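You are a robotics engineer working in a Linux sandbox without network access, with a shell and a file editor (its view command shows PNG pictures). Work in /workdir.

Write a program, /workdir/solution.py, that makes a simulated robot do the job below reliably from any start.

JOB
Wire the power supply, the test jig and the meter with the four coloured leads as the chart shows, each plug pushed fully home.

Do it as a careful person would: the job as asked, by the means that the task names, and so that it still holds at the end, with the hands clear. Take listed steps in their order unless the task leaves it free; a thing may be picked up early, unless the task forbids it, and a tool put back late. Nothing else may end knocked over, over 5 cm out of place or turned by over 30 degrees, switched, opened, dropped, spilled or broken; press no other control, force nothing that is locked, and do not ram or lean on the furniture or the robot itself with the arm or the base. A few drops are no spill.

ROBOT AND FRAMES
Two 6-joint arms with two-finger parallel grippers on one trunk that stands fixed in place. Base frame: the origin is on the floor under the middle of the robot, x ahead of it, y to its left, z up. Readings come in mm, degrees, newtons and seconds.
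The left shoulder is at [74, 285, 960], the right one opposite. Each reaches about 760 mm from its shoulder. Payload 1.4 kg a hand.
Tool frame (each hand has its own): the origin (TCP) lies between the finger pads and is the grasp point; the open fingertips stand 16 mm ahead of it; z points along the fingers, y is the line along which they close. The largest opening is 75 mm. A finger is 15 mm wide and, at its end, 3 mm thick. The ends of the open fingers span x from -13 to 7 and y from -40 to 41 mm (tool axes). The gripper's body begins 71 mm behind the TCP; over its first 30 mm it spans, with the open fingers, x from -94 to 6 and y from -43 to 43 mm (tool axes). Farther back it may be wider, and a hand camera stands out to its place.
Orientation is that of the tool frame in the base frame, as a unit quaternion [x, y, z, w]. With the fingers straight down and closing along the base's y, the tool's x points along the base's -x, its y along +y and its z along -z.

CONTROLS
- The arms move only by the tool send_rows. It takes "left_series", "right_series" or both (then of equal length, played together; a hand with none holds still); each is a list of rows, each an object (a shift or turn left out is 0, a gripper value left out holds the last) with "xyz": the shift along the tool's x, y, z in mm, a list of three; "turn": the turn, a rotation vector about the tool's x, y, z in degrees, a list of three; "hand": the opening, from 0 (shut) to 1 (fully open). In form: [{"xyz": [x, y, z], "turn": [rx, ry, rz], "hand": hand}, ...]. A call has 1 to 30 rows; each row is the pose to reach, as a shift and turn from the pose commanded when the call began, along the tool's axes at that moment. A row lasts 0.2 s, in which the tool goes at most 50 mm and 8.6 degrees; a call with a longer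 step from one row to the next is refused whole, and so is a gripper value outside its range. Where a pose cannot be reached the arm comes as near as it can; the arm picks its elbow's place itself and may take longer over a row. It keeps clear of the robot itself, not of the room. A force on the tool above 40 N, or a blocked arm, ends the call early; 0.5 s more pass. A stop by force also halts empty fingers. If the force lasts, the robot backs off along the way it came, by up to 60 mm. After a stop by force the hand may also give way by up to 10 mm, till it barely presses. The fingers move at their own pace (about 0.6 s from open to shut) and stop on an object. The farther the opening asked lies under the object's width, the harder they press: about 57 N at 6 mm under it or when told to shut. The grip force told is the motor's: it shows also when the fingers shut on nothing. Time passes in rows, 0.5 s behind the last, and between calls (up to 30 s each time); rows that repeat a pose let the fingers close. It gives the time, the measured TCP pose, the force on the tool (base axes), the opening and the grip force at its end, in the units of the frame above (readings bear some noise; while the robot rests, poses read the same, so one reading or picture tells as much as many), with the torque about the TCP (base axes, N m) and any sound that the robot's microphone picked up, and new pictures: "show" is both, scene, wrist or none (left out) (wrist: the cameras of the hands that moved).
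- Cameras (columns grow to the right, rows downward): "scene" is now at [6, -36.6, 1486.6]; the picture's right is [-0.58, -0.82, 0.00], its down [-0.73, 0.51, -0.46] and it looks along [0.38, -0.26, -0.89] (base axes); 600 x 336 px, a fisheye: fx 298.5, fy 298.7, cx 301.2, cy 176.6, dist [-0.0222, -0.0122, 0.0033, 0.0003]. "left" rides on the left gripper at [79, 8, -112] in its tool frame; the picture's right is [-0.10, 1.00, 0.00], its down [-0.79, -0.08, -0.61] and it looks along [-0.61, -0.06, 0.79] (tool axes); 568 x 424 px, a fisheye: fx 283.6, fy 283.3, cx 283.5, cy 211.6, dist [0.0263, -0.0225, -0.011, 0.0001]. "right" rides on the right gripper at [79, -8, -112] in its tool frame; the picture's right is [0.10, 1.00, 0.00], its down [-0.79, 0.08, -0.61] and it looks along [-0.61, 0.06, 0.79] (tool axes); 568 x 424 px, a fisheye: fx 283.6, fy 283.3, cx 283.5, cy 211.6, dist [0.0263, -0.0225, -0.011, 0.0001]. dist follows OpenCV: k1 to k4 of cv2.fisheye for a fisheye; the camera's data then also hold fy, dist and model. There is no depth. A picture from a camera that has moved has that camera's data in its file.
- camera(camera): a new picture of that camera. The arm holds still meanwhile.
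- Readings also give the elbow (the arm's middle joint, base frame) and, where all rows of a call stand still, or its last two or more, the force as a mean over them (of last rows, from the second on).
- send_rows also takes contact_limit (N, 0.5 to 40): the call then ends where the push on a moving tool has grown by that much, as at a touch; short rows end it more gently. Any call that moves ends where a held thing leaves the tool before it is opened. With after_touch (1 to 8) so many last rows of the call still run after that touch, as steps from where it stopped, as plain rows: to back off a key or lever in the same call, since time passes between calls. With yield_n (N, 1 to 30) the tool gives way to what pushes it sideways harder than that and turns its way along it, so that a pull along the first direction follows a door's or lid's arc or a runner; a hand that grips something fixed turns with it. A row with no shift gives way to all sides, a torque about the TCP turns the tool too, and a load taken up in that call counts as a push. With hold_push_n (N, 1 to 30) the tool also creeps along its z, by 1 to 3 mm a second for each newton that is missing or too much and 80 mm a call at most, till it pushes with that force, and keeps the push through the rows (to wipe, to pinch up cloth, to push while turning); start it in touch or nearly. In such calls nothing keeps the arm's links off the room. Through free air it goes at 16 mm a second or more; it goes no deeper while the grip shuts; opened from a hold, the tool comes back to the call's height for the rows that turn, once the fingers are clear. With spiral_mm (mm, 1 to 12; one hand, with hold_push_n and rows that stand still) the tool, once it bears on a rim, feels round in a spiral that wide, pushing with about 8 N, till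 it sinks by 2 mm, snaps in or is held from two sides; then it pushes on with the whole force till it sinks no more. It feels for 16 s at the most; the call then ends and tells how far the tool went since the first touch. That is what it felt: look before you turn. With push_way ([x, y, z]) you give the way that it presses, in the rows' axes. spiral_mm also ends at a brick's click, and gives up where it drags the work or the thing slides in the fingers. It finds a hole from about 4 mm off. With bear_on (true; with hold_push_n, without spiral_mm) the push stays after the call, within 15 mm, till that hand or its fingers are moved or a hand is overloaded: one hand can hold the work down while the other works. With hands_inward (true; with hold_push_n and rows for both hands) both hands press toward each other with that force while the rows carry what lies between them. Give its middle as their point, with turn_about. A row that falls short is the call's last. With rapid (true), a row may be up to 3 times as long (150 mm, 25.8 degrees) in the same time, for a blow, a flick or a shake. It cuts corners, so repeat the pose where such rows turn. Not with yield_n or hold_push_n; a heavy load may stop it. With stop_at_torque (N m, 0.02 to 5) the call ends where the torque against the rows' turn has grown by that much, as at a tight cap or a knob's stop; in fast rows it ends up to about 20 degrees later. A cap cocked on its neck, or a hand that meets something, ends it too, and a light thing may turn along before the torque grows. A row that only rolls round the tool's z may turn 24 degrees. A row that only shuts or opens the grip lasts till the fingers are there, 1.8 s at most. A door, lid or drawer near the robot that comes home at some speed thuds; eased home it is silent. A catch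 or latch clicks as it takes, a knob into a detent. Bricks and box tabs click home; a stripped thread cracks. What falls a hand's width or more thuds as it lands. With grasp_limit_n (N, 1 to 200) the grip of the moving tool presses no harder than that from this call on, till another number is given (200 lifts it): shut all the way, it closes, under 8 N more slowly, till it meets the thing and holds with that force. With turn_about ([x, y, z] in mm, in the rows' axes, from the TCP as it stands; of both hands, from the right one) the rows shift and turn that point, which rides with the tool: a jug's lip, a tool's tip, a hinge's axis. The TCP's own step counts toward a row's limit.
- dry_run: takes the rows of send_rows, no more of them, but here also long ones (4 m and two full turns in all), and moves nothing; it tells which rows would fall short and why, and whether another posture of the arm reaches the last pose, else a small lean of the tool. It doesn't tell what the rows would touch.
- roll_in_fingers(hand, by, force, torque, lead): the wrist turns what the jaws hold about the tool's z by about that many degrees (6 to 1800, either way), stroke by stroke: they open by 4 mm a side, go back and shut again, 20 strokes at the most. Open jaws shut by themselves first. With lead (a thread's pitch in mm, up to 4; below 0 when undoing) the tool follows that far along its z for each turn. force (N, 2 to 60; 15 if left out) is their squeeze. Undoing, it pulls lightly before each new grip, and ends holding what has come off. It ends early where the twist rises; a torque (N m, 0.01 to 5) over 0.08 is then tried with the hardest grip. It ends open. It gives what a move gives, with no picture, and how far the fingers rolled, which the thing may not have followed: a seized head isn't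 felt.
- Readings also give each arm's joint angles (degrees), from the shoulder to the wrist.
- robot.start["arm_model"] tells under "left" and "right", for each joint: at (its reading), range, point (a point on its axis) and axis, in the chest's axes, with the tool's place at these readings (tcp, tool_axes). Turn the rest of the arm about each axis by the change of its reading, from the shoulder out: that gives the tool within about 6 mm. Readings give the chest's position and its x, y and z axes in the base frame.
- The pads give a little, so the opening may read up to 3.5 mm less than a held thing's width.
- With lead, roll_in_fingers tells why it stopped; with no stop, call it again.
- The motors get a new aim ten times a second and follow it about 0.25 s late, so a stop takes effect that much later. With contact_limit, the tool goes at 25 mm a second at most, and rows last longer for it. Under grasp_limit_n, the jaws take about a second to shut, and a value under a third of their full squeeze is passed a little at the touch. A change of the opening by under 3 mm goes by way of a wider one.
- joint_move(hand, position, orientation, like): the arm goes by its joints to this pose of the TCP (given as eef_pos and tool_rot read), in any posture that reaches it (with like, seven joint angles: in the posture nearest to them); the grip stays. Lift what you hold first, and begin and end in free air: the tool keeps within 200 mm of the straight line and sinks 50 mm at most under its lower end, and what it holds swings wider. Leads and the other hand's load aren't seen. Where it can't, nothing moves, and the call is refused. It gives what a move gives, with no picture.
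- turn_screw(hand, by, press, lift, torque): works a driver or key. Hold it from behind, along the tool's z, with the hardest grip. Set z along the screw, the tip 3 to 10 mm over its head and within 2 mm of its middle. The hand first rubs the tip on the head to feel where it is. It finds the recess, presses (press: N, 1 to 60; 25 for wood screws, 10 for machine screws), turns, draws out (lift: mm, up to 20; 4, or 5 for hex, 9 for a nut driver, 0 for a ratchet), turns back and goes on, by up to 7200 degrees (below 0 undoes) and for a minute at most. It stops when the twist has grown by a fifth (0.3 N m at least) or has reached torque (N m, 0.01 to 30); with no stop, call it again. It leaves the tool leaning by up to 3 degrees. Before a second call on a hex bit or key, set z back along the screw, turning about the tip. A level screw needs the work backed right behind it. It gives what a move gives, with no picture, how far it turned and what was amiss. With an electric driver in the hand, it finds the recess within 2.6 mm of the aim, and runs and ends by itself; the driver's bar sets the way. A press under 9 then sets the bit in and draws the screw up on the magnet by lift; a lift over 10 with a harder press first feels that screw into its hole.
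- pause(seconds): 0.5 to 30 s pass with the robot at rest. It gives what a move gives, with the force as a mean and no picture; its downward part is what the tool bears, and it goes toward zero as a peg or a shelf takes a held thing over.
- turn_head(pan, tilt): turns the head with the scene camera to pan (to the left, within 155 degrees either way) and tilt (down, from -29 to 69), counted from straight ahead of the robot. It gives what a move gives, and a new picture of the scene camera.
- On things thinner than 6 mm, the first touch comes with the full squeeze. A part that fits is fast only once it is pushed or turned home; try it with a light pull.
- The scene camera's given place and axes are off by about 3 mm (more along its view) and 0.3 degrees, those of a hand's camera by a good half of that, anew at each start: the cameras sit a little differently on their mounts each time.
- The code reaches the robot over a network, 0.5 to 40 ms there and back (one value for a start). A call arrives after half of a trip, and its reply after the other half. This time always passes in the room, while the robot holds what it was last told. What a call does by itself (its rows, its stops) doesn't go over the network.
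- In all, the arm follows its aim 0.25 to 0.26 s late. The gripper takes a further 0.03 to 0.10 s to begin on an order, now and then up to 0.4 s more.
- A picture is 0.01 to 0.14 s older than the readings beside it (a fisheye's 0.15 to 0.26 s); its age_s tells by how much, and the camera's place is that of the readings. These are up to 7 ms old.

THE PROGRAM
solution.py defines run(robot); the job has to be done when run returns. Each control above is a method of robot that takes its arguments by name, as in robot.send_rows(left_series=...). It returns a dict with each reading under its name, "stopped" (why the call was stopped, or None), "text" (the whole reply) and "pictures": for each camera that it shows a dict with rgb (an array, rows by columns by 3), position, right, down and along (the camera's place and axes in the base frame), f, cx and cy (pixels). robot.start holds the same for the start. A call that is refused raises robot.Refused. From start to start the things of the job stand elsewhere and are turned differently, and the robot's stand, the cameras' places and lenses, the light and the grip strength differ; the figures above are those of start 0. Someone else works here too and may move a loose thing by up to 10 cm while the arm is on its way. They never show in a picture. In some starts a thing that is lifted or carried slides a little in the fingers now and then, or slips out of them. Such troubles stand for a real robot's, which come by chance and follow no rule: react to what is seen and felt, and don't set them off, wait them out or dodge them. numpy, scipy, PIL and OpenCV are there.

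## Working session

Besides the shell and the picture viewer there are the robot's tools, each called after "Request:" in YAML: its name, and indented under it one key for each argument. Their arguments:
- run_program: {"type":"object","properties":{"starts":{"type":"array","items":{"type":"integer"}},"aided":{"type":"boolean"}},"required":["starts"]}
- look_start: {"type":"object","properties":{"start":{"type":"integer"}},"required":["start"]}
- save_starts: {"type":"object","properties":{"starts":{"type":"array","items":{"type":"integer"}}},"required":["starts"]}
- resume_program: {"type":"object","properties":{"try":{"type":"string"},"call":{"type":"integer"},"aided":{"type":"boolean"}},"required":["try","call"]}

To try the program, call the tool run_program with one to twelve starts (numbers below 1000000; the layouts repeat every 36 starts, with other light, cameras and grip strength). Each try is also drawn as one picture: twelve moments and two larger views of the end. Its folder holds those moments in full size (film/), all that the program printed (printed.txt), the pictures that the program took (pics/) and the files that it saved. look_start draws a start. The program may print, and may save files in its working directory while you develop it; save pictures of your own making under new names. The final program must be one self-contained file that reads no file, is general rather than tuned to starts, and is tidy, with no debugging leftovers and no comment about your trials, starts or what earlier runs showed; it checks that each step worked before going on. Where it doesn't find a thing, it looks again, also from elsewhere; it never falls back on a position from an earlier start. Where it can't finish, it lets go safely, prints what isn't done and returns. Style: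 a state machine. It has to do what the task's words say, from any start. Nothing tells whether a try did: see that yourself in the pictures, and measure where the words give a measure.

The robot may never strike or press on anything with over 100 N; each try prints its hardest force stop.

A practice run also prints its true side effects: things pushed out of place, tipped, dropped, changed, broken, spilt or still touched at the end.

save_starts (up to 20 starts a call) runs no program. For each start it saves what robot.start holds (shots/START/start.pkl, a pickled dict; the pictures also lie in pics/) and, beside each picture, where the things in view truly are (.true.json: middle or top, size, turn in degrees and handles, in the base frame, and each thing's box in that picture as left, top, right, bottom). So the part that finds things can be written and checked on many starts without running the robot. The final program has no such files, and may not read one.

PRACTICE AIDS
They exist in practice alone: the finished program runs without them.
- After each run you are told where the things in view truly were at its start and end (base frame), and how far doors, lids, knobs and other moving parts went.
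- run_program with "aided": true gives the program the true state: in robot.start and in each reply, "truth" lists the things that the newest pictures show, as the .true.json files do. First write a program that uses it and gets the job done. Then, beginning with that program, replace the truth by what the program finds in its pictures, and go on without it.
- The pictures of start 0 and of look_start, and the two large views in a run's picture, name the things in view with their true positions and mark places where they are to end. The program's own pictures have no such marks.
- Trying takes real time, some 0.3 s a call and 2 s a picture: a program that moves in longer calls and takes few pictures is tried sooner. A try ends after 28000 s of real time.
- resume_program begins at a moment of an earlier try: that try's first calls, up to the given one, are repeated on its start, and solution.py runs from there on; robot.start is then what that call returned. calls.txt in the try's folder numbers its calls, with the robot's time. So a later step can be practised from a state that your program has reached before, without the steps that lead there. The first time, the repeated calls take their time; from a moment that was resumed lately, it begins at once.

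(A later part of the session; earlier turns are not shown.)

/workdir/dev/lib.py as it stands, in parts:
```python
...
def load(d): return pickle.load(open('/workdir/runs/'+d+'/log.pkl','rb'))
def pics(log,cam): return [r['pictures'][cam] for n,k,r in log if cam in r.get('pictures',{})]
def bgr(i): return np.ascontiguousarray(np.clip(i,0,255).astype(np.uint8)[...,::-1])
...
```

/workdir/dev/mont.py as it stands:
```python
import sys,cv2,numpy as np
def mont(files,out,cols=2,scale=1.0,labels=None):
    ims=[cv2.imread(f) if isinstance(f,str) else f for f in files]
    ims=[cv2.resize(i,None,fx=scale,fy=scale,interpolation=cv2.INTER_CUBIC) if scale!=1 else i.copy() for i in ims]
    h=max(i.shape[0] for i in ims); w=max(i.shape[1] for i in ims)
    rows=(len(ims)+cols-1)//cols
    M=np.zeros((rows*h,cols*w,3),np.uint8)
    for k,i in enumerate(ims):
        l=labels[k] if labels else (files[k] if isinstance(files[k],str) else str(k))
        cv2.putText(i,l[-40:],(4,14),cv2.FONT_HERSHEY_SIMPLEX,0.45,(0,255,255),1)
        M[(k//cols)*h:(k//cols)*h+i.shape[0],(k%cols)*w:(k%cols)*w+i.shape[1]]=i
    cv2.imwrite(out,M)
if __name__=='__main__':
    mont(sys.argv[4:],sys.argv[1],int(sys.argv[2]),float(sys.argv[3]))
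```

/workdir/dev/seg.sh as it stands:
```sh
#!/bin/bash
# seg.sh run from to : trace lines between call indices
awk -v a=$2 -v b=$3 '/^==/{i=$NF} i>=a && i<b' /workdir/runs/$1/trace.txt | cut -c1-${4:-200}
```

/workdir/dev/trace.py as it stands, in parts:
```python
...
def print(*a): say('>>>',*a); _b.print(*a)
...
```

```bash
cd /workdir && cat > dev/fr.py <<'E'
exec(open('/workdir/dev/lib.py').read())
L=load(sys.argv[1]); a,b=int(sys.argv[2]),int(sys.argv[3]); prev=None
for i,(n,k,r) in enumerate(L[:b]):
    if 'lag' in r:
        sd,lag,ok=r['lag']; s=r['state'][sd]; p=[x for _,_,x in L[:i] if 'state' in x][-1]['state'][sd] if i>1 else s
        if i>=a: print(i,r['job']['state'][:5],'dq',np.degrees(s['q']-p['q']).round(1),'lag',np.degrees(lag),'bias',np.degrees(s['bias']),'band',np.degrees(s['band']),r[sd+'_ft_force'])
E
python3 dev/fr.py 020_start2 180 202; python3 dev/fr.py 020_start5 170 196
```

```text
182 AIM dq [ 78.9  18.9  16.6 -51.8  -3.    4.6] lag [ 0.23  1.03  0.98 -0.7   0.68 -0.14] bias [-0.17 -0.63  0.21 -0.43  0.17  0.06] band [0.3  1.26 1.25 0.94 0.5  0.75] [0.6, -0.2, 3.6]
186 GRASP dq [ -1.4  -3.1  36.7 -65.4  -3.3   0.4] lag [ 0.11  1.05  0.68 -1.19 -0.15  0.65] bias [-0.1  -0.25 -0.21  0.12  0.17 -0.67] band [0.31 1.26 1.21 0.83 0.5  0.6 ] [0.0, -0.5, 4.5]
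188 GRASP dq [-0.7  4.7 -1.3 -4.9 -2.4 -0.1] lag [-0.27  1.16 -0.86 -1.25 -0.36  0.73] bias [-0.16 -0.21 -0.51 -0.35 -0.49 -0.18] band [0.31 1.26 1.21 0.83 0.5  0.64] [-4.6, -0.2, 5.2]
189 GRASP dq [ 0.   0.  -0.  -0.1  0.1  0.1] lag [-0.29  1.11 -0.82 -1.11 -0.43  0.62] bias [-0.16 -0.21 -0.51 -0.35 -0.49 -0.18] band [0.31 1.26 1.21 0.83 0.5  0.64] [-4.6, -0.8, 4.6]
190 GRASP dq [ -0.4 -10.8  -2.1  12.3  -0.2  -0.3] lag [-0.15 -1.48 -0.81  0.23 -0.34 -0.57] bias [-0.16 -0.21 -0.51 -0.35 -0.49 -0.18] band [0.31 1.26 1.21 0.83 0.5  0.64] [-1.5, 1.8, -5.2]
191 MEASU dq [-25.3  -2.9 -13.7  42.9   4.7   0.8] lag [-0.19  0.85  1.07 -1.22  0.66  0.69] bias [-0.16 -0.21 -0.51 -0.35 -0.49 -0.18] band [0.31 1.26 1.21 0.83 0.5  0.64] [0.2, 0.1, 3.7]
193 MEASU dq [ -0.7   4.1  12.7 -40.7  -1.3   1.8] lag [-0.36  0.49  1.06 -1.1  -0.46  0.52] bias [-0.36 -0.4  -0.19 -0.39  0.09  0.02] band [0.3  1.26 1.21 0.83 0.5  0.64] [1.1, -0.2, 4.5]
195 APPRO dq [ 0.6  1.6 -3.8  1.2  0.4 -0. ] lag [ 0.06  0.8  -1.05  0.83  0.31 -0.77] bias [-0.17 -0.75 -0.16 -0.27  0.05 -0.1 ] band [0.26 1.26 1.21 0.83 0.51 0.64] [-7.2, -0.5, 1.7]
196 APPRO dq [-0.   1.4 -2.5  0.8 -0.4  0.1] lag [ 0.26  1.06 -1.3   1.04 -0.19  0.61] bias [-0.17 -0.75 -0.16 -0.27  0.05 -0.1 ] band [0.26 1.26 1.21 0.83 0.51 0.64] [-7.3, -0.1, 1.7]
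198 APPRO dq [ 0.  -1.3  3.5 -0.5  0.4 -0.3] lag [ 0.25 -1.41  0.53 -0.78  0.47 -0.45] bias [-0.07 -0.23 -0.09  0.1   0.23 -0.06] band [0.29 1.26 1.21 0.92 0.49 0.64] [6.8, -2.3, -3.7]
199 APPRO dq [ 0.3  1.9 -3.6  1.4 -0.1  0.4] lag [ 0.18  0.88 -1.02  0.72 -0.33  0.55] bias [-0.07 -0.23 -0.09  0.1   0.23 -0.06] band [0.29 1.26 1.21 0.92 0.49 0.64] [-7.7, 0.7, 3.0]
201 CATCH dq [ 0.   1.4 -1.9  0.5  0.   0. ] lag [ 0.32  1.03 -1.35  0.85  0.81  0.61] bias [-0.09 -0.37  0.17 -0.19  0.19 -0.08] band [0.29 1.26 1.21 0.92 0.49 0.64] [-7.7, -0.3, 2.9]
170 AIM dq [ 79.8  15.1  22.4 -49.9   8.1  45.2] lag [ 0.18  0.97  0.98 -1.09  0.65  0.72] bias [-0.06  0.13 -0.5  -0.03  0.12  0.13] band [0.36 1.2  1.   1.04 0.69 0.7 ] [-0.1, 0.2, 3.4]
174 GRASP dq [  8.9  -0.9  29.3 -54.1  22.4  -2.5] lag [ 0.3   0.74  0.65 -0.9   0.61 -0.85] bias [-0.15 -0.2  -0.09 -0.05 -0.01  0.05] band [0.35 1.19 1.05 1.04 0.69 0.68] [1.2, -0.7, 3.4]
176 GRASP dq [ 0.   4.  -0.9 -4.9 -0.7 -1.4] lag [ 0.3   1.   -0.51 -1.16 -0.79 -0.69] bias [-0.07 -0.44 -0.38  0.13 -0.06 -0.12] band [0.35 1.19 1.05 1.04 0.69 0.71] [-3.4, -1.5, 4.0]
177 GRASP dq [-0.   0.   0.  -0.1 -0.2 -0.2] lag [ 0.35  1.   -0.54 -1.01 -0.64 -0.54] bias [-0.07 -0.44 -0.38  0.13 -0.06 -0.12] band [0.35 1.19 1.05 1.04 0.69 0.71] [-3.1, -2.2, 2.9]
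178 GRASP dq [ -0.4 -10.7  -1.7  12.   -0.1  -0.3] lag [-0.18 -1.25 -1.    0.85 -0.66 -0.64] bias [-0.07 -0.44 -0.38  0.13 -0.06 -0.12] band [0.35 1.19 1.05 1.04 0.69 0.71] [-0.5, 0.2, -6.1]
179 MEASU dq [-39.6   2.1 -16.7  32.2 -32.4 -37.5] lag [ 0.27  1.06  0.24 -1.24 -0.77 -0.8 ] bias [-0.07 -0.44 -0.38  0.13 -0.06 -0.12] band [0.35 1.19 1.05 1.04 0.69 0.71] [-2.1, 1.4, 2.6]
181 MEASU dq [  0.2   4.   11.5 -40.2  -1.5   1.3] lag [ 0.42  0.91  0.64 -1.39 -0.65  0.78] bias [-0.08 -0.15 -0.76 -0.19 -0.08 -0.1 ] band [0.35 1.19 1.05 1.04 0.69 0.71] [-1.1, -0.9, 3.8]
183 APPRO dq [ 0.3  2.  -3.9  0.9  0.3  0. ] lag [ 0.44  0.94 -1.19  1.38  0.77  1.03] bias [-0.01 -0.27 -0.43 -0.35  0.02  0.04] band [0.35 1.19 1.05 1.04 0.69 0.73] [-6.3, -2.0, 2.0]
184 APPRO dq [ 0.2  1.7 -3.   1.3  0.2  0.3] lag [ 0.33  0.91 -1.05  1.28  0.65  0.84] bias [-0.01 -0.27 -0.43 -0.35  0.02  0.04] band [0.35 1.19 1.05 1.04 0.69 0.73] [-7.1, -0.6, 2.0]
186 APPRO dq [-0.2 -1.8  3.7 -0.5 -0.  -0.1] lag [-0.37 -1.35  0.6  -1.01 -0.92 -0.59] bias [-0.01 -0.28 -0.06  0.16 -0.01  0.09] band [0.35 1.19 1.01 1.11 0.67 0.73] [6.7, 1.2, -4.3]
187 APPRO dq [ 0.3  1.4 -3.1  1.5 -0.1  0.5] lag [ 0.24  1.3  -1.3   0.98 -0.73  0.5 ] bias [-0.01 -0.28 -0.06  0.16 -0.01  0.09] band [0.35 1.19 1.01 1.11 0.67 0.73] [-6.8, -0.7, 1.2]
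189 APPRO dq [-0.3 -0.8  2.5 -1.3 -0.1 -0.7] lag [-0.37 -1.55  0.92 -1.37 -0.73 -0.59] bias [-0.06  0.08 -0.28 -0.12 -0.04 -0.14] band [0.35 1.19 1.01 1.11 0.68 0.73] [6.5, 0.8, -3.5]
190 APPRO dq [ 0.3  1.2 -2.8  1.1  0.2  0.2] lag [ 0.25  1.22 -1.23  0.99  0.69  0.73] bias [-0.06  0.08 -0.28 -0.12 -0.04 -0.14] band [0.35 1.19 1.01 1.11 0.68 0.73] [-6.7, -0.5, 0.9]
192 APPRO dq [-0.3 -1.3  2.7 -0.6 -0.2  0. ] lag [-0.39 -1.49  1.05 -1.79 -0.7   0.71] bias [-0.08  0.03 -0.23 -0.12 -0.01 -0.05] band [0.35 1.19 1.01 1.11 0.69 0.73] [7.8, 0.1, -3.5]
193 APPRO dq [ 0.3  1.5 -3.3  1.3  0.4  0.3] lag [ 0.2   1.   -0.59  0.39  0.48  0.54] bias [-0.08  0.03 -0.23 -0.12 -0.01 -0.05] band [0.35 1.19 1.01 1.11 0.69 0.73] [-6.6, 1.0, 2.2]
195 CATCH dq [-0.   1.  -1.6  0.3 -0.5 -0.2] lag [ 0.33  1.22 -1.05  0.68 -0.56  0.03] bias [-0.12 -0.18  0.39 -0.71 -0.15 -0.14] band [0.35 1.19 1.01 1.11 0.68 0.73] [-7.1, -0.2, 1.8]
```

```bash
cd /workdir && cat > dev/fr2.py <<'E'
exec(open('/workdir/dev/lib.py').read())
import os
D=[]
for d in sorted(glob.glob('runs/020_*'))+['runs/019_start1']:
    L=load(d[5:]); last={}
    for i,(n,k,r) in enumerate(L):
        if 'lag' in r:
            sd,lag,ok=r['lag']; s=r['state'][sd]
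            if sd in last and ok:
                D.append(dict(run=d[5:]+sd,i=i,st=r['job']['state'],q=np.degrees(s['q']),dq=np.degrees(s['q']-last[sd]),lag=np.degrees(lag),open=r[sd+'_opening'],z=s['pose'][0][2],x=s['pose'][0][0],pred=(np.degrees(s['bias']),np.degrees(s['band']))))
            last[sd]=s['q']
pickle.dump(D,open('v/fr.pkl','wb'))
E
python3 dev/fr2.py; cat > dev/fr3.py <<'E'
import pickle,numpy as np
np.set_printoptions(precision=2,suppress=True,linewidth=200)
D=[d for d in pickle.load(open('v/fr.pkl','rb')) if d['st'] in('AIM','MEASURE','APPROACH','CHECK','SURVEY','CALIBRATE')]
runs=sorted({d['run'] for d in D})
for j in range(6):
    print('joint',j); res=[]; pr=[]; ac=[]; acs=[]
    for run in runs:
        E=[d for d in D if d['run']==run and abs(d['dq'][j])>0.5 and d['dq'][j]*d['lag'][j]>0]
        w=np.sign([d['dq'][j] for d in E]); y=np.array([d['lag'][j] for d in E])
        b,a=np.polyfit(w,y,1); r=y-a-b*w; res+=list(r); pr+=[d['lag'][j]-d['pred'][0][j]-ww*d['pred'][1][j] for d,ww in zip(E,w)]
        print('  %.2f/%.2f'%(a,b),end='')
        for k in range(1,len(E)):
            for m in range(max(0,k-3),k):
                ac.append((abs(E[k]['q'][j]-E[m]['q'][j]),w[k]==w[m],r[k],r[m]))
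    print('\n  const rms %.2f, filter rms %.2f'%(np.std(res),np.std(pr)))
    ac=np.array(ac)
    for same in (1,0):
        print('  same' if same else '  opp ',end='')
        for lo,hi in((0,.15),(.15,.3),(.3,.6),(.6,1.2),(1.2,2.5),(2.5,6),(6,200)):
            m=(ac[:,0]>=lo)&(ac[:,0]<hi)&(ac[:,1]==same)
            print('  %.1f: %5.2f(%d)'%(hi,np.corrcoef(ac[m,2],ac[m,3])[0,1] if m.sum()>5 else np.nan,m.sum()),end='')
        print()
E
python3 dev/fr3.py
```

```text
joint 0
  0.01/0.34  -0.06/0.32  -0.08/0.50  -0.07/0.40  -0.04/0.40  -0.08/0.32  -0.03/0.30  -0.08/0.38  0.02/0.50  -0.08/0.39  -0.04/0.31  -0.02/0.32  -0.07/0.43  -0.06/0.37
  const rms 0.14, filter rms 0.19
  same  0.1:  0.68(65)  0.3:  0.61(36)  0.6:  0.23(34)  1.2:  0.02(92)  2.5:  0.05(37)  6.0:  0.02(57)  200.0: -0.06(340)
  opp   0.1: -0.33(27)  0.3: -0.08(14)  0.6: -0.17(40)  1.2:  0.34(176)  2.5:  0.15(89)  6.0: -0.22(38)  200.0: -0.01(380)
joint 1
  -0.15/1.40  -0.32/1.48  -0.30/1.51  -0.28/1.37  -0.15/1.34  -0.19/1.36  -0.20/1.45  -0.23/1.34  -0.23/1.44  -0.15/1.40  -0.12/1.29  -0.16/1.39  -0.22/1.25  -0.12/1.29
  const rms 0.27, filter rms 0.32
  same  0.1:  0.86(63)  0.3:  0.64(45)  0.6:  0.31(40)  1.2:  0.27(35)  2.5:  0.48(180)  6.0:  0.49(187)  200.0: -0.10(458)
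  opp   0.1: -0.46(13)  0.3:  0.40(6)  0.6:  0.32(37)  1.2:  0.14(151)  2.5:  0.04(150)  6.0:  0.04(46)  200.0: -0.22(236)
joint 2
  -0.30/0.97  -0.12/0.92  -0.48/1.12  -0.26/1.02  -0.21/0.80  -0.16/1.01  -0.11/0.95  -0.13/0.99  -0.13/0.85  -0.18/1.00  -0.17/0.91  -0.37/1.16  -0.21/1.04  -0.17/0.96
  const rms 0.38, filter rms 0.46
  same  0.1:  0.79(52)  0.3:  0.76(32)  0.6:  0.60(47)  1.2: -0.11(30)  2.5:  0.82(47)  6.0:  0.34(113)  200.0: -0.03(425)
  opp   0.1: -0.07(9)  0.3:  0.03(16)  0.6:  0.21(15)  1.2: -0.53(16)  2.5:  0.23(174)  6.0: -0.02(241)  200.0: -0.02(523)
joint 3
  -0.03/0.90  -0.23/0.79  -0.29/1.14  -0.01/0.79  -0.10/0.81  0.02/0.89  -0.20/0.78  -0.18/0.81  0.02/0.77  -0.20/1.03  -0.12/1.03  -0.04/1.16  -0.03/0.83  -0.26/0.97
  const rms 0.41, filter rms 0.57
  same  0.1:  0.66(29)  0.3:  0.79(25)  0.6:  0.68(48)  1.2:  0.52(71)  2.5:  0.40(63)  6.0:  0.06(8)  200.0:  0.05(531)
  opp   0.1:  0.59(7)  0.3:  0.55(9)  0.6:  0.05(35)  1.2:  0.06(102)  2.5:  0.05(101)  6.0: -0.22(20)  200.0: -0.05(574)
joint 4
  -0.00/0.70  -0.01/0.70  0.15/0.81  -0.01/0.74  0.10/0.83  0.09/0.63  0.04/0.75  0.07/0.79  0.20/0.87  0.05/0.70  0.05/0.75  0.12/0.73  0.23/0.82  0.12/0.70
  const rms 0.23, filter rms 0.42
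  same  0.1:  0.55(27)  0.3:  0.91(15)  0.6:  0.49(42)  1.2:  0.40(32)  2.5: -0.14(20)  6.0: -0.14(67)  200.0: -0.17(297)
  opp   0.1:  0.42(8)  0.3:  0.75(9)  0.6:  0.51(27)  1.2:  0.26(92)  2.5:  0.14(52)  6.0: -0.23(85)  200.0:  0.01(301)
joint 5
  0.09/0.84  -0.04/0.52  -0.00/0.60  -0.00/0.79  -0.01/0.71  -0.01/0.63  -0.01/0.65  -0.14/0.66  -0.02/0.77  -0.02/0.54  -0.06/0.61  0.03/0.69  -0.03/0.66  0.06/0.62
  const rms 0.17, filter rms 0.35
  same  0.1:  0.66(33)  0.3: -0.28(21)  0.6: -0.02(45)  1.2:  0.28(62)  2.5: -0.02(48)  6.0:  0.28(26)  200.0: -0.00(358)
  opp   0.1: -0.07(10)  0.3:  0.06(12)  0.6:  0.44(34)  1.2: -0.22(84)  2.5: -0.28(24)  6.0: -0.26(42)  200.0:  0.14(374)
```

```bash
cd /workdir && cat > dev/fr4.py <<'E'
import pickle,numpy as np
np.set_printoptions(precision=2,suppress=True,linewidth=200)
D=[d for d in pickle.load(open('v/fr.pkl','rb')) if d['st'] in('AIM','MEASURE','APPROACH','CHECK','SURVEY','CALIBRATE')]
runs=sorted({d['run'] for d in D})
F=np.arange(0.02,2.5,0.001)
for j in range(6):
    tot=np.zeros(len(F)); n=0; per=[]
    for run in runs:
        E=[d for d in D if d['run']==run and abs(d['dq'][j])>0.5 and d['dq'][j]*d['lag'][j]>0 and d['st']!='SURVEY']
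        w=np.sign([d['dq'][j] for d in E]); y=np.array([d['lag'][j] for d in E]); q=np.array([d['q'][j] for d in E])
        A=np.c_[np.ones_like(w),w]; r=y-A@np.linalg.lstsq(A,y,rcond=None)[0]
        ex=[]
        for f in F:
            B=np.c_[A,np.sin(2*np.pi*f*q),np.cos(2*np.pi*f*q)]; ex.append(1-((y-B@np.linalg.lstsq(B,y,rcond=None)[0])**2).sum()/(r**2).sum())
        ex=np.array(ex); tot+=ex; per.append((1/F[ex.argmax()],ex.max()))
    tot/=len(runs); o=np.argsort(-tot); pk=[k for k in o if 0<k<len(F)-1 and tot[k]>=tot[k-1] and tot[k]>=tot[k+1]][:4]
    print(j,[(round(1/F[k],3),round(tot[k],2)) for k in pk]); print('   ',' '.join('%.2f:%.2f'%p for p in per))
E
python3 dev/fr4.py
```

```text
0 [(np.float64(6.897), np.float64(0.16)), (np.float64(22.222), np.float64(0.16)), (np.float64(1.189), np.float64(0.16)), (np.float64(1.115), np.float64(0.16))]
    0.93:0.52 0.62:0.46 0.42:0.19 0.41:0.41 1.41:0.46 4.85:0.43 1.00:0.50 0.45:0.47 0.57:0.42 1.12:0.47 0.52:0.48 0.40:0.33 6.94:0.61 6.41:0.23
1 [(np.float64(2.262), np.float64(0.13)), (np.float64(0.763), np.float64(0.13)), (np.float64(2.137), np.float64(0.12)), (np.float64(1.572), np.float64(0.12))]
    50.00:0.52 1.22:0.34 3.56:0.14 50.00:0.38 0.59:0.32 0.76:0.32 0.75:0.33 47.62:0.39 0.64:0.55 0.76:0.44 1.65:0.42 0.78:0.27 1.53:0.37 0.70:0.24
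2 [(np.float64(1.414), np.float64(0.12)), (np.float64(2.5), np.float64(0.12)), (np.float64(3.289), np.float64(0.11)), (np.float64(2.653), np.float64(0.11))]
    0.47:0.41 0.43:0.34 2.14:0.33 3.03:0.30 1.43:0.53 0.51:0.38 0.46:0.31 3.42:0.47 0.46:0.44 0.47:0.40 2.10:0.45 18.87:0.24 0.51:0.30 1.22:0.34
3 [(np.float64(0.929), np.float64(0.14)), (np.float64(0.987), np.float64(0.14)), (np.float64(1.235), np.float64(0.13)), (np.float64(18.519), np.float64(0.13))]
    0.45:0.49 1.15:0.29 9.01:0.35 0.72:0.37 1.30:0.39 0.53:0.39 1.04:0.46 4.33:0.58 0.58:0.54 0.42:0.36 0.69:0.66 13.33:0.33 0.45:0.29 1.11:0.31
4 [(np.float64(0.518), np.float64(0.18)), (np.float64(3.497), np.float64(0.18)), (np.float64(12.987), np.float64(0.16)), (np.float64(8.065), np.float64(0.15))]
    2.31:0.48 50.00:0.39 2.81:0.21 50.00:0.57 29.41:0.45 13.16:0.61 1.98:0.57 0.47:0.46 2.49:0.45 0.65:0.46 1.34:0.61 0.52:0.46 4.48:0.47 17.54:0.33
5 [(np.float64(0.809), np.float64(0.17)), (np.float64(2.494), np.float64(0.16)), (np.float64(1.031), np.float64(0.16)), (np.float64(2.132), np.float64(0.16))]
    0.87:0.58 0.81:0.49 2.87:0.27 0.44:0.47 0.58:0.66 0.47:0.61 0.92:0.55 1.47:0.70 0.40:0.41 8.20:0.42 0.43:0.51 0.53:0.48 0.44:0.62 0.60:0.34
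```

```bash
cd /workdir && cat > dev/fr5.py <<'E'
import pickle,numpy as np
from scipy.optimize import minimize
np.set_printoptions(precision=2,suppress=True,linewidth=200)
D=[d for d in pickle.load(open('v/fr.pkl','rb')) if d['st'] in('AIM','MEASURE','APPROACH','CHECK','SURVEY','CALIBRATE')]
runs=sorted({d['run'] for d in D})
M=[(-.05,.38),(-.2,1.38),(-.2,.98),(-.12,.9),(.08,.75),(0,.66)]
for j in range(6):
    S=[]
    for run in runs:
        E=[d for d in D if d['run']==run and abs(d['dq'][j])>0.5 and d['dq'][j]*d['lag'][j]>0]
        w=np.sign([d['dq'][j] for d in E]); y=np.array([d['lag'][j] for d in E])-M[j][0]-w*M[j][1]; q=np.array([d['q'][j] for d in E]); Q=np.array([d['q'] for d in E])
        S.append((w,y,q,Q,np.array([d['st']=='APPROACH' for d in E])))
    def inn(p,S):
        sb,sw,ss,ls,sm,lm,sn=np.exp(p[:7]); out=[]; nll=0; ap=[]
        for w,y,q,Q,a in S:
            dq=q[:,None]-q; same=w[:,None]==w; dQ=((Q[:,None]-Q)**2).sum(2)
            K=sb**2+sw**2*np.outer(w,w)+same*(ss**2*np.exp(-dq**2/2/ls**2)+sm**2*np.exp(-dQ/2/lm**2))+sn**2*np.eye(len(q))
            C=np.linalg.cholesky(K); z=np.linalg.solve(C,y); nll+=z@z/2+np.log(np.diag(C)).sum(); out+=list(z*np.diag(C)); ap+=list(a)
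        return nll,np.array(out),np.array(ap)
    r=minimize(lambda p:inn(p,S)[0],np.log([.08,.08,.2,.5,.15,10,.1]),method='L-BFGS-B',bounds=[(-5,5)]*7)
    _,o,a=inn(r.x,S); y=np.concatenate([s[1] for s in S])
    print(j,np.exp(r.x),'rms %.2f approach %.2f | prior %.2f approach %.2f'%(o.std(),o[a].std(),y.std(),y[a].std()))
E
python3 dev/fr5.py; dev/seg.sh 020_start0 112 226 | grep -E "^==|tip|held" | grep -v look | paste - - | cut -c1-150
```

```text
0 [0.01 0.05 0.09 0.27 0.08 8.17 0.09] rms 0.14 approach 0.12 | prior 0.16 approach 0.17
1 [ 0.01  0.01  0.04  0.4   0.24 57.97  0.2 ] rms 0.25 approach 0.22 | prior 0.28 approach 0.25
2 [ 0.05  0.04  0.24  0.25  0.3  41.02  0.21] rms 0.37 approach 0.25 | prior 0.41 approach 0.32
3 [ 0.01  0.06  0.14 26.33  0.22  1.18  0.34] rms 0.41 approach 0.41 | prior 0.45 approach 0.50
4 [ 0.01  0.01  0.11  0.65  0.11 37.8   0.2 ] rms 0.24 approach 0.25 | prior 0.25 approach 0.27
5 [0.02 0.07 0.12 0.2  0.09 7.9  0.11] rms 0.18 approach 0.14 | prior 0.19 approach 0.17
== GRASP red 24 V left i 112	   held [-6.7 0.6 -6.7] open 11.8
== MEASURE red 24 V left i 117	   fit_held red tip [-0.0 0.5 2.8] pitch -0.2 [0.26 0.34 0.23 0.36] [0.0 0.0 0.5 0.5] loc True
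== APPROACH red 24 V left i 121	   tip [-5.6 1.8 0.9] seen [-5.5 1.7 1.1] open 11.7
== APPROACH red 24 V left i 124	   tip [-5.3 1.6 1.0] seen [-5.1 1.5 1.0] open 11.7
== APPROACH red 24 V left i 127	   tip [-5.1 1.5 1.1] seen [-4.8 1.5 1.0] open 11.7
== APPROACH red 24 V left i 130	   tip [-4.6 1.3 1.0] seen [-4.6 1.4 0.9] open 11.7
== APPROACH red 24 V left i 133	   tip [-4.5 1.2 0.9] seen [-4.4 1.3 0.9] open 11.7
== APPROACH red 24 V left i 136	   tip [-4.5 1.3 0.9] seen [-4.5 1.3 0.9] open 11.7
== APPROACH red 24 V left i 139	   tip [-6.8 0.7 0.2] seen [-6.9 0.6 0.3] open 11.7
== CATCH red 24 V left i 142	   tip [-5.6 1.0 -1.9] seen [-6.9 0.6 0.3] open 11.7
== PRESS red 24 V left i 143	   tip [0.5 1.8 -0.1] seen [-6.9 0.6 0.3] open 11.7
== APPROACH red 24 V left i 149	   tip [-1.2 -0.5 0.3] seen [-0.5 0.7 -0.7] open 11.7
== APPROACH red 24 V left i 152	   tip [-1.4 -0.6 0.6] seen [-0.7 0.7 -0.2] open 11.7
== APPROACH red 24 V left i 155	   tip [-8.1 -3.2 -0.9] seen [-8.4 -4.0 -0.4] open 11.7
== APPROACH red 24 V left i 158	   tip [-5.3 1.2 -0.5] seen [-5.5 0.8 -0.3] open 11.7
== APPROACH red 24 V left i 161	   tip [-5.9 1.0 -0.3] seen [-6.0 0.8 -0.2] open 11.7
== APPROACH red 24 V left i 164	   tip [-5.2 1.1 -0.4] seen [-5.4 0.8 -0.3] open 11.7
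== APPROACH red 24 V left i 167	   tip [-8.0 -1.8 -0.7] seen [-8.2 -2.2 -0.6] open 11.7
== APPROACH red 24 V left i 170	   tip [-7.8 -1.1 1.3] seen [-8.2 -1.3 1.4] open 11.7
== APPROACH red 24 V left i 173	   tip [-3.9 0.8 -0.5] seen [-4.1 0.8 -0.4] open 11.7
== APPROACH red 24 V left i 176	   tip [-4.2 0.9 -0.1] seen [-4.5 0.8 -0.3] open 11.7
== APPROACH red 24 V left i 179	   tip [-4.9 0.9 0.1] seen [-4.9 0.8 -0.2] open 11.7
== APPROACH red 24 V left i 182	   tip [-4.5 0.7 0.6] seen [-4.5 0.8 0.6] open 11.7
== APPROACH red 24 V left i 185	   tip [-3.9 0.9 1.3] seen [-4.1 0.8 1.2] open 11.7
== CATCH red 24 V left i 188	   tip [0.5 1.1 1.3] seen [-4.1 0.8 1.2] open 11.7
== PRESS red 24 V left i 189	   tip [1.8 2.0 2.1] seen [-4.1 0.8 1.2] open 11.7
== APPROACH red 24 V left i 195	   tip [0.1 -1.1 2.9] seen [1.0 0.7 1.9] open 11.7
== CATCH red 24 V left i 198	   tip [1.3 1.3 1.5] seen [1.0 0.7 1.9] open 11.7
== PRESS red 24 V left i 199	   tip [2.1 1.9 2.3] seen [1.0 0.7 1.9] open 11.7
== APPROACH red 24 V left i 205	   tip [-5.1 1.0 1.8] seen [-5.1 0.8 2.0] open 11.7
== CATCH red 24 V left i 208	   tip [-0.1 0.9 1.2] seen [-5.1 0.8 2.0] open 11.7
== PRESS red 24 V left i 209	   tip [1.6 1.5 2.6] seen [-5.1 0.8 2.0] open 11.7
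== APPROACH red 24 V left i 215	   tip [-4.6 0.3 1.4] seen [-4.2 0.8 2.1] open 11.7
== APPROACH red 24 V left i 218	   tip [-4.6 0.6 1.7] seen [-4.3 0.7 2.1] open 11.7
== APPROACH red 24 V left i 221	   tip [-4.6 0.6 1.7] seen [-4.3 0.7 2.1] open 11.7
== PUT_DOWN red 24 V left i 221	== SURVEY red 24 V left i 224
```

```bash
cd /workdir && cat > dev/show.py <<'E'
exec(open('/workdir/dev/lib.py').read())
# show.py run i1 i2 ... : nearest picture at/after each call index
L=load(sys.argv[1]); ims=[]
for a in sys.argv[2:]:
    for i in range(int(a),len(L)):
        ps=L[i][2].get('pictures') or {}
        if ps:
            cam,p=list(ps.items())[0]; im=np.asarray(p['rgb'])
            if cam=='scene': im=cv2.resize(im[110:300,120:480],None,fx=568/360,fy=568/360,interpolation=cv2.INTER_CUBIC); im=np.vstack([im,np.zeros((424-len(im),568,3),np.uint8)])
            else: im=im[::-1,::-1]
            im=bgr(im); cv2.putText(im,'%d %s'%(i,L[i][2].get('job',{}).get('state','')),(5,18),0,0.6,(0,255,255),2); ims.append(im); break
n=min(3,len(ims)) if len(ims)!=4 else 2
while len(ims)%n: ims.append(np.zeros_like(ims[0]))
cv2.imwrite('/workdir/v/a.png',np.vstack([np.hstack(ims[k:k+n]) for k in range(0,len(ims),n)]))
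E
python3 dev/show.py 020_start0 61 88 91 106 109 113 118 123 226; dev/seg.sh 020_start0 55 112 | cut -c1-200
```

```text
== RELEASE black IN - left i 57
== CHECK black IN - left i 59
     look 60 False [0.0 0.0 -0.0 -0.0 0.0 0.0] 
   fit_plug black [-2.2 100.0 45.0] hd 0 d [0.0 0.0 0.0] [0.0 0.0 0.0] share 0.00 loc False
   fit_plug black [-6.2 100.0 45.0] hd 0 d [0.0 0.0 0.0] [0.0 0.0 0.0] share 0.00 loc False
   fit_plug black [-10.2 100.0 45.0] hd 0 d [0.0 0.0 0.0] [0.0 0.0 0.0] share 0.00 loc False
   fit_plug black [-14.2 100.0 45.0] hd 0 d [0.0 0.0 0.0] [0.0 0.0 0.0] share 0.00 loc False
>>> black plug for IN -: not in its socket
== SURVEY black IN - left i 61
   find black 0.66[-238 251 60] 0.42[8 -42 90] 0.39[9 39 -96] 0.36[-374 601 162] 0.36[10 -135 -90]
   find red 0.58[-140 -96 -12] 0.53[-120 56 -6] 0.23[-298 -60 -66] 0.14[-305 25 84]
   find blue 0.56[-105 -17 24] 0.55[-38 -151 24] 0.29[13 -377 -84] 0.25[-3 528 -84] 0.20[13 -182 84]
   find yellow 0.48[-73 -267 -24] 0.47[-137 -404 -24] 0.37[-1 519 -174] 0.25[5 596 144] 0.16[5 577 120]
   loose {'black': ['[-238 251 60]'], 'red': ['[-140 -96 -12]', '[-120 56 -6]'], 'blue': ['[-105 -17 24]', '[-38 -151 24]'], 'yellow': ['[-73 -267 -24]', '[-137 -404 -24]']}
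== CHOOSE black IN - left i 64
== AIM black 0 V left i 65
     look 67 True [-0.1 -0.9 -0.4 -0.4 -0.3 0.1] 
   find black 0.45[-241 248 66] 0.33[-297 559 -18] 0.33[-187 740 -90] 0.33[-145 61 -12] 0.28[10 134 78]
   fit_plug black [-238.5 250.7 6.9] hd 60 d [3.3 -1.7 0.8] [2.2 -1.6 -6.1] share 0.95 loc True
== SHIFT black 0 V left i 69
== SURVEY black 0 V left i 84
   find black 0.68[-157 261 36] 0.40[8 -43 90] 0.38[9 37 -96] 0.38[12 -136 -90] 0.36[12 131 90]
   find red 0.57[-139 -96 -12] 0.55[-118 56 -6] 0.23[-298 -60 -66] 0.14[-305 28 90]
   find blue 0.57[-38 -152 24] 0.55[-105 -16 24] 0.30[13 -377 -84] 0.25[-3 528 -84] 0.19[5 -182 102]
   find yellow 0.48[-137 -404 -24] 0.47[-73 -268 -24] 0.37[-10 514 -162] 0.26[4 595 150]
   loose {'black': ['[-157 261 36]'], 'red': ['[-139 -96 -12]', '[-118 56 -6]'], 'blue': ['[-38 -152 24]', '[-105 -16 24]'], 'yellow': ['[-137 -404 -24]', '[-73 -268 -24]']}
== CHOOSE black 0 V left i 87
== AIM black 0 V left i 89
     look 91 True [0.2 0.4 1.2 -0.1 -0.3 0.2] 
   find black 0.41[-185 241 -144] 0.34[8 -22 -84] 0.29[9 135 84] 0.28[-200 592 -42] 0.27[-132 70 0]
>>> black plug for 0 V: not where it was seen
== SURVEY black 0 V left i 92
   find black 0.67[-156 261 36] 0.41[7 -43 96] 0.39[9 38 -96] 0.38[7 -134 -102] 0.34[10 131 90]
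   find red 0.57[-139 -96 -12] 0.53[-120 56 -6] 0.22[-297 -63 -66] 0.15[-305 27 84]
   find blue 0.58[-38 -152 24] 0.54[-105 -17 24] 0.28[13 -377 -84] 0.24[-3 528 -84] 0.19[2 -187 162]
   find yellow 0.48[-137 -403 -24] 0.46[-73 -268 -24] 0.38[-5 517 -168] 0.25[7 600 132]
   loose {'black': ['[-156 261 36]'], 'red': ['[-139 -96 -12]', '[-120 56 -6]'], 'blue': ['[-38 -152 24]', '[-105 -17 24]'], 'yellow': ['[-137 -403 -24]', '[-73 -268 -24]']}
== CHOOSE black 0 V left i 95
== AIM black 0 V left i 97
     look 99 True [-0.8 -0.1 0.3 0.0 -0.0 -0.0] 
   find black 0.42[-185 241 -150] 0.28[-197 75 162] 0.27[-140 70 0] 0.27[-16 106 -168] 0.26[6 135 90]
>>> black plug for 0 V: not where it was seen
== SURVEY black 0 V left i 100
   find black 0.68[-157 261 36] 0.39[8 -43 90] 0.39[9 38 -96] 0.38[10 131 90] 0.37[7 -134 -102]
   find red 0.57[-139 -96 -12] 0.53[-119 56 -6] 0.23[-298 -60 -66] 0.13[-305 27 84]
   find blue 0.57[-38 -151 24] 0.56[-106 -17 24] 0.28[7 -372 -102] 0.24[-4 529 -90] 0.19[4 -184 138]
   find yellow 0.47[-137 -404 -24] 0.47[-73 -268 -24] 0.39[-11 514 -156] 0.28[5 595 144] 0.17[5 564 132]
   loose {'black': ['[-157 261 36]'], 'red': ['[-139 -96 -12]', '[-119 56 -6]'], 'blue': ['[-38 -151 24]', '[-106 -17 24]'], 'yellow': ['[-137 -404 -24]', '[-73 -268 -24]']}
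== CHOOSE black 0 V left i 103
== AIM red 24 V left i 107
     look 109 True [1.7 1.4 1.1 0.1 -0.1 0.1] 
   find red 0.80[-120 56 -6] 0.78[-139 -92 -6] 0.25[-220 67 174] 0.23[-199 -72 18] 0.21[-237 -72 0]
   fit_plug red [-119.3 56.1 6.7] hd -6 d [0.2 0.5 0.6] [1.8 -1.4 0.1] share 0.98 loc True
```

View /workdir/v/a.png

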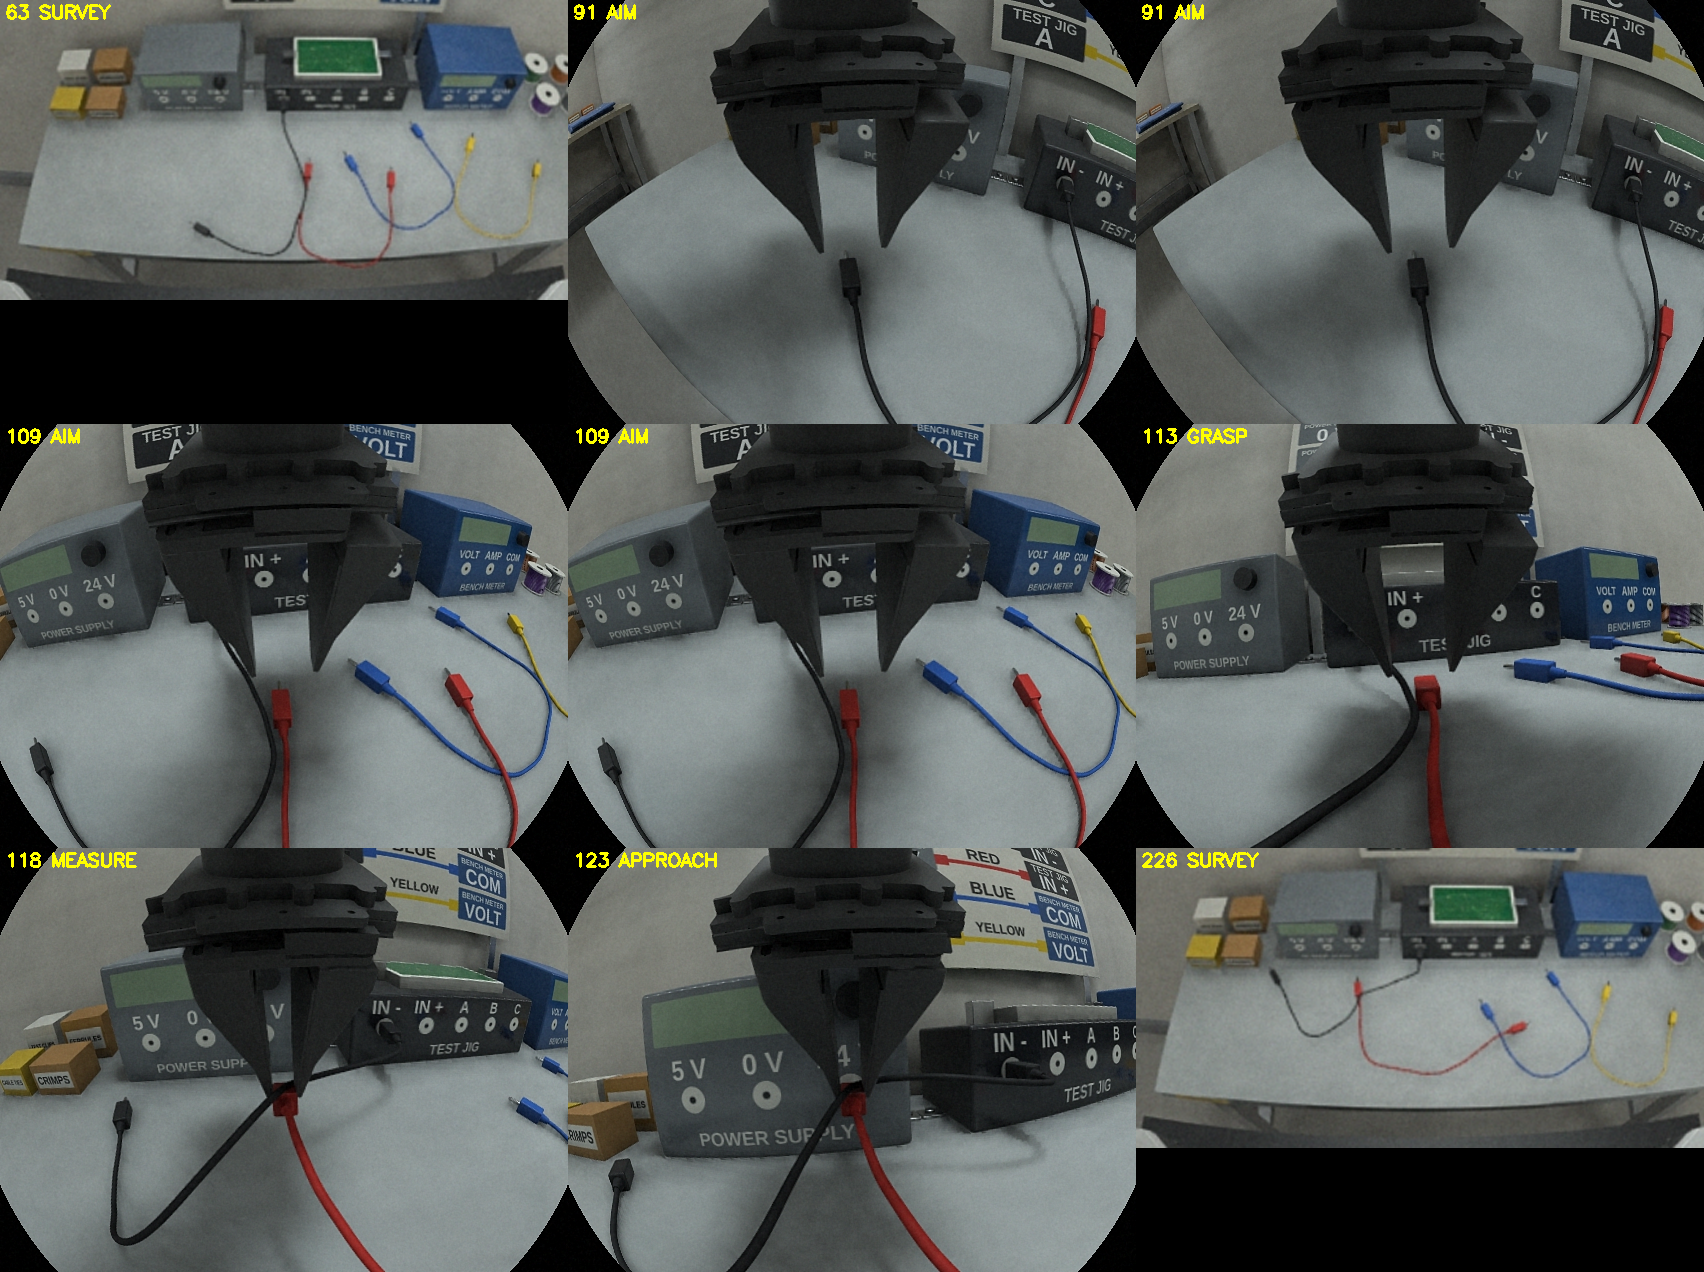

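```bash
cd /workdir && python3 - <<'E'
exec(open('dev/lib.py').read())
ims=[]
for run,idx in (('020_start0',[60]),('020_start5',[298]),('020_start3',[303]),('020_start6',[358,361,389])):
    L=load(run)
    for a in idx:
      for i in range(a,len(L)):
        ps=L[i][2].get('pictures') or {}
        if ps:
            cam,p=list(ps.items())[0]; im=np.asarray(p['rgb'])
            if cam=='scene': im=cv2.resize(im[140:270,220:420],None,fx=568/200,fy=568/200,interpolation=cv2.INTER_CUBIC); im=np.vstack([im,np.zeros((424-len(im),568,3),np.uint8)])
            else: im=im[::-1,::-1]
            im=bgr(im); cv2.putText(im,'%s %d'%(run,i),(5,18),0,0.6,(0,255,255),2); ims.append(im); break
cv2.imwrite('v/a.png',np.vstack([np.hstack(ims[:3]),np.hstack(ims[3:])]))
E
dev/seg.sh 020_start6 356 368; dev/seg.sh 020_start6 389 392;  dev/seg.sh 020_start3 300 320; for r in 020_start4:176:215 020_start6:118:161; do IFS=: read a b c <<< "$r"; dev/seg.sh $a $b $c | grep -E "F |held|fit_plug" | tail -12; done; grep -c snap runs/020*/trace.txt
```

```text
== CHOOSE yellow A right i 357
== AIM yellow VOLT right i 358
     look 360 False [0.0 0.0 -0.0 0.0 -0.0 -0.0] 
   find yellow 0.70[-80 -349 -66] 0.33[-305 -124 -66] 0.28[-386 61 114] 0.27[-323 -89 120] 0.27[-379 46 114]
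   fit_plug yellow [-80.1 -349.4 5.6] hd -65 d [-0.0 -0.1 -0.5] [5.7 0.9 0.8] share 0.93 loc False
== AIM yellow VOLT right i 361
     look 363 True [-1.7 -1.2 0.4 -0.1 0.2 -0.1] 
   find yellow 0.46[-309 -419 54] 0.44[-81 -349 -66] 0.27[-140 -251 132] 0.25[-115 -287 120] 0.24[-123 -274 126]
>>> yellow plug for VOLT: not where it was seen
== SURVEY yellow VOLT right i 364
   find yellow 0.43[-5 524 180] 0.38[-95 -328 126] 0.35[-4 -9 -162] 0.24[3 605 120]
   loose {'yellow': ['[-95 -328 126]']}
== CHOOSE yellow VOLT right i 367
== AIM yellow VOLT right i 389
     look 391 True [-0.2 1.0 0.3 -0.0 0.1 0.1] 
   find yellow 0.51[-81 -348 -66] 0.45[-317 -429 54] 0.23[-137 -256 132] 0.23[-105 -307 126]
   fit_plug yellow [-81.6 -348.0 5.9] hd -66 d [-0.6 -0.7 -0.2] [-0.1 -0.7 -0.2] share 0.79 loc True
== RELEASE yellow VOLT right i 301
== CHECK yellow VOLT right i 303
     look 304 True [0.5 -0.3 -0.5 0.0 0.2 -0.1] 
   fit_plug yellow [-1.9 -220.1 44.8] hd 0 d [0.3 -0.1 -0.2] [0.6 0.3 0.5] share 1.00 loc True
   fit_plug yellow [-2.1 -220.1 44.9] hd 0 d [4.1 -0.1 -0.1] [0.7 0.6 0.4] share 1.00 loc True
   fit_plug yellow [-10.2 -220.1 45.0] hd -0 d [0.0 -0.1 0.0] [2.5 -0.2 -0.0] share 0.52 loc True
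   fit_plug yellow [-14.2 -220.1 44.9] hd 0 d [0.0 -0.1 -0.1] [1.9 -0.3 0.0] share 0.43 loc True
== SURVEY yellow VOLT right i 305
   find yellow 0.56[23 -231 6] 0.42[-10 513 -144] 0.34[-144 -202 6] 0.25[8 604 114] 0.16[1 553 180]
   loose {'yellow': []}
== SEARCH yellow VOLT right i 308
== FINISH yellow VOLT right i 308
>>> Not done: the yellow lead is not home in A.
     F 8 True [13.0 2.1 2.7] 
     F 10 True [14.5 2.4 3.1] 
     F 12 True [15.6 2.4 3.7] 
     F 14 True [18.7 2.9 4.3] 
     F 16 True [19.3 3.0 4.6] 
     F 18 True [19.6 3.2 4.9] 
     F 20 True [20.3 3.6 5.3] 
     F 0.0 True [16.0 2.8 1.5] 
   fit_plug blue [-2.5 -330.0 45.0] hd -2 d [-0.3 -0.0 -0.0] [-3.0 -0.5 -1.8] share 0.93 loc True
   fit_plug blue [-2.7 -330.0 45.1] hd -2 d [3.5 -0.0 0.1] [-2.9 -0.4 -1.8] share 0.93 loc True
   fit_plug blue [-2.7 -330.0 45.2] hd -2 d [7.5 -0.0 0.2] [-2.4 0.8 -1.9] share 0.66 loc True
   fit_plug blue [-11.0 -329.8 45.2] hd -1 d [3.2 0.2 0.2] [1.2 0.0 -1.3] share 0.30 loc True
     F 8 True [13.4 1.3 2.9] 
     F 10 True [14.6 1.1 3.3] 
     F 12 True [15.4 0.9 3.6] 
     F 14 True [17.0 1.4 4.1] 
     F 16 True [18.0 1.9 4.6] 
     F 18 True [19.7 1.9 5.0] 
     F 20 True [20.5 1.8 5.3] 
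     F 0.0 True [16.5 2.0 2.2] 
   fit_plug red [-3.2 220.2 44.9] hd -0 d [-1.0 0.2 -0.1] [2.4 -0.5 -0.3] share 0.98 loc True
   fit_plug red [-3.4 220.2 45.1] hd -0 d [2.8 0.2 0.1] [2.4 -0.3 -0.4] share 0.98 loc True
   fit_plug red [-4.5 220.2 45.1] hd -1 d [5.7 0.2 0.1] [2.0 0.6 -0.5] share 0.73 loc True
   fit_plug red [-12.8 220.4 45.1] hd 0 d [1.4 0.4 0.1] [1.6 0.0 0.0] share 0.52 loc True
runs/020_start0/trace.txt:8
runs/020_start2/trace.txt:7
runs/020_start3/trace.txt:7
runs/020_start4/trace.txt:7
runs/020_start5/trace.txt:7
runs/020_start6/trace.txt:7
```

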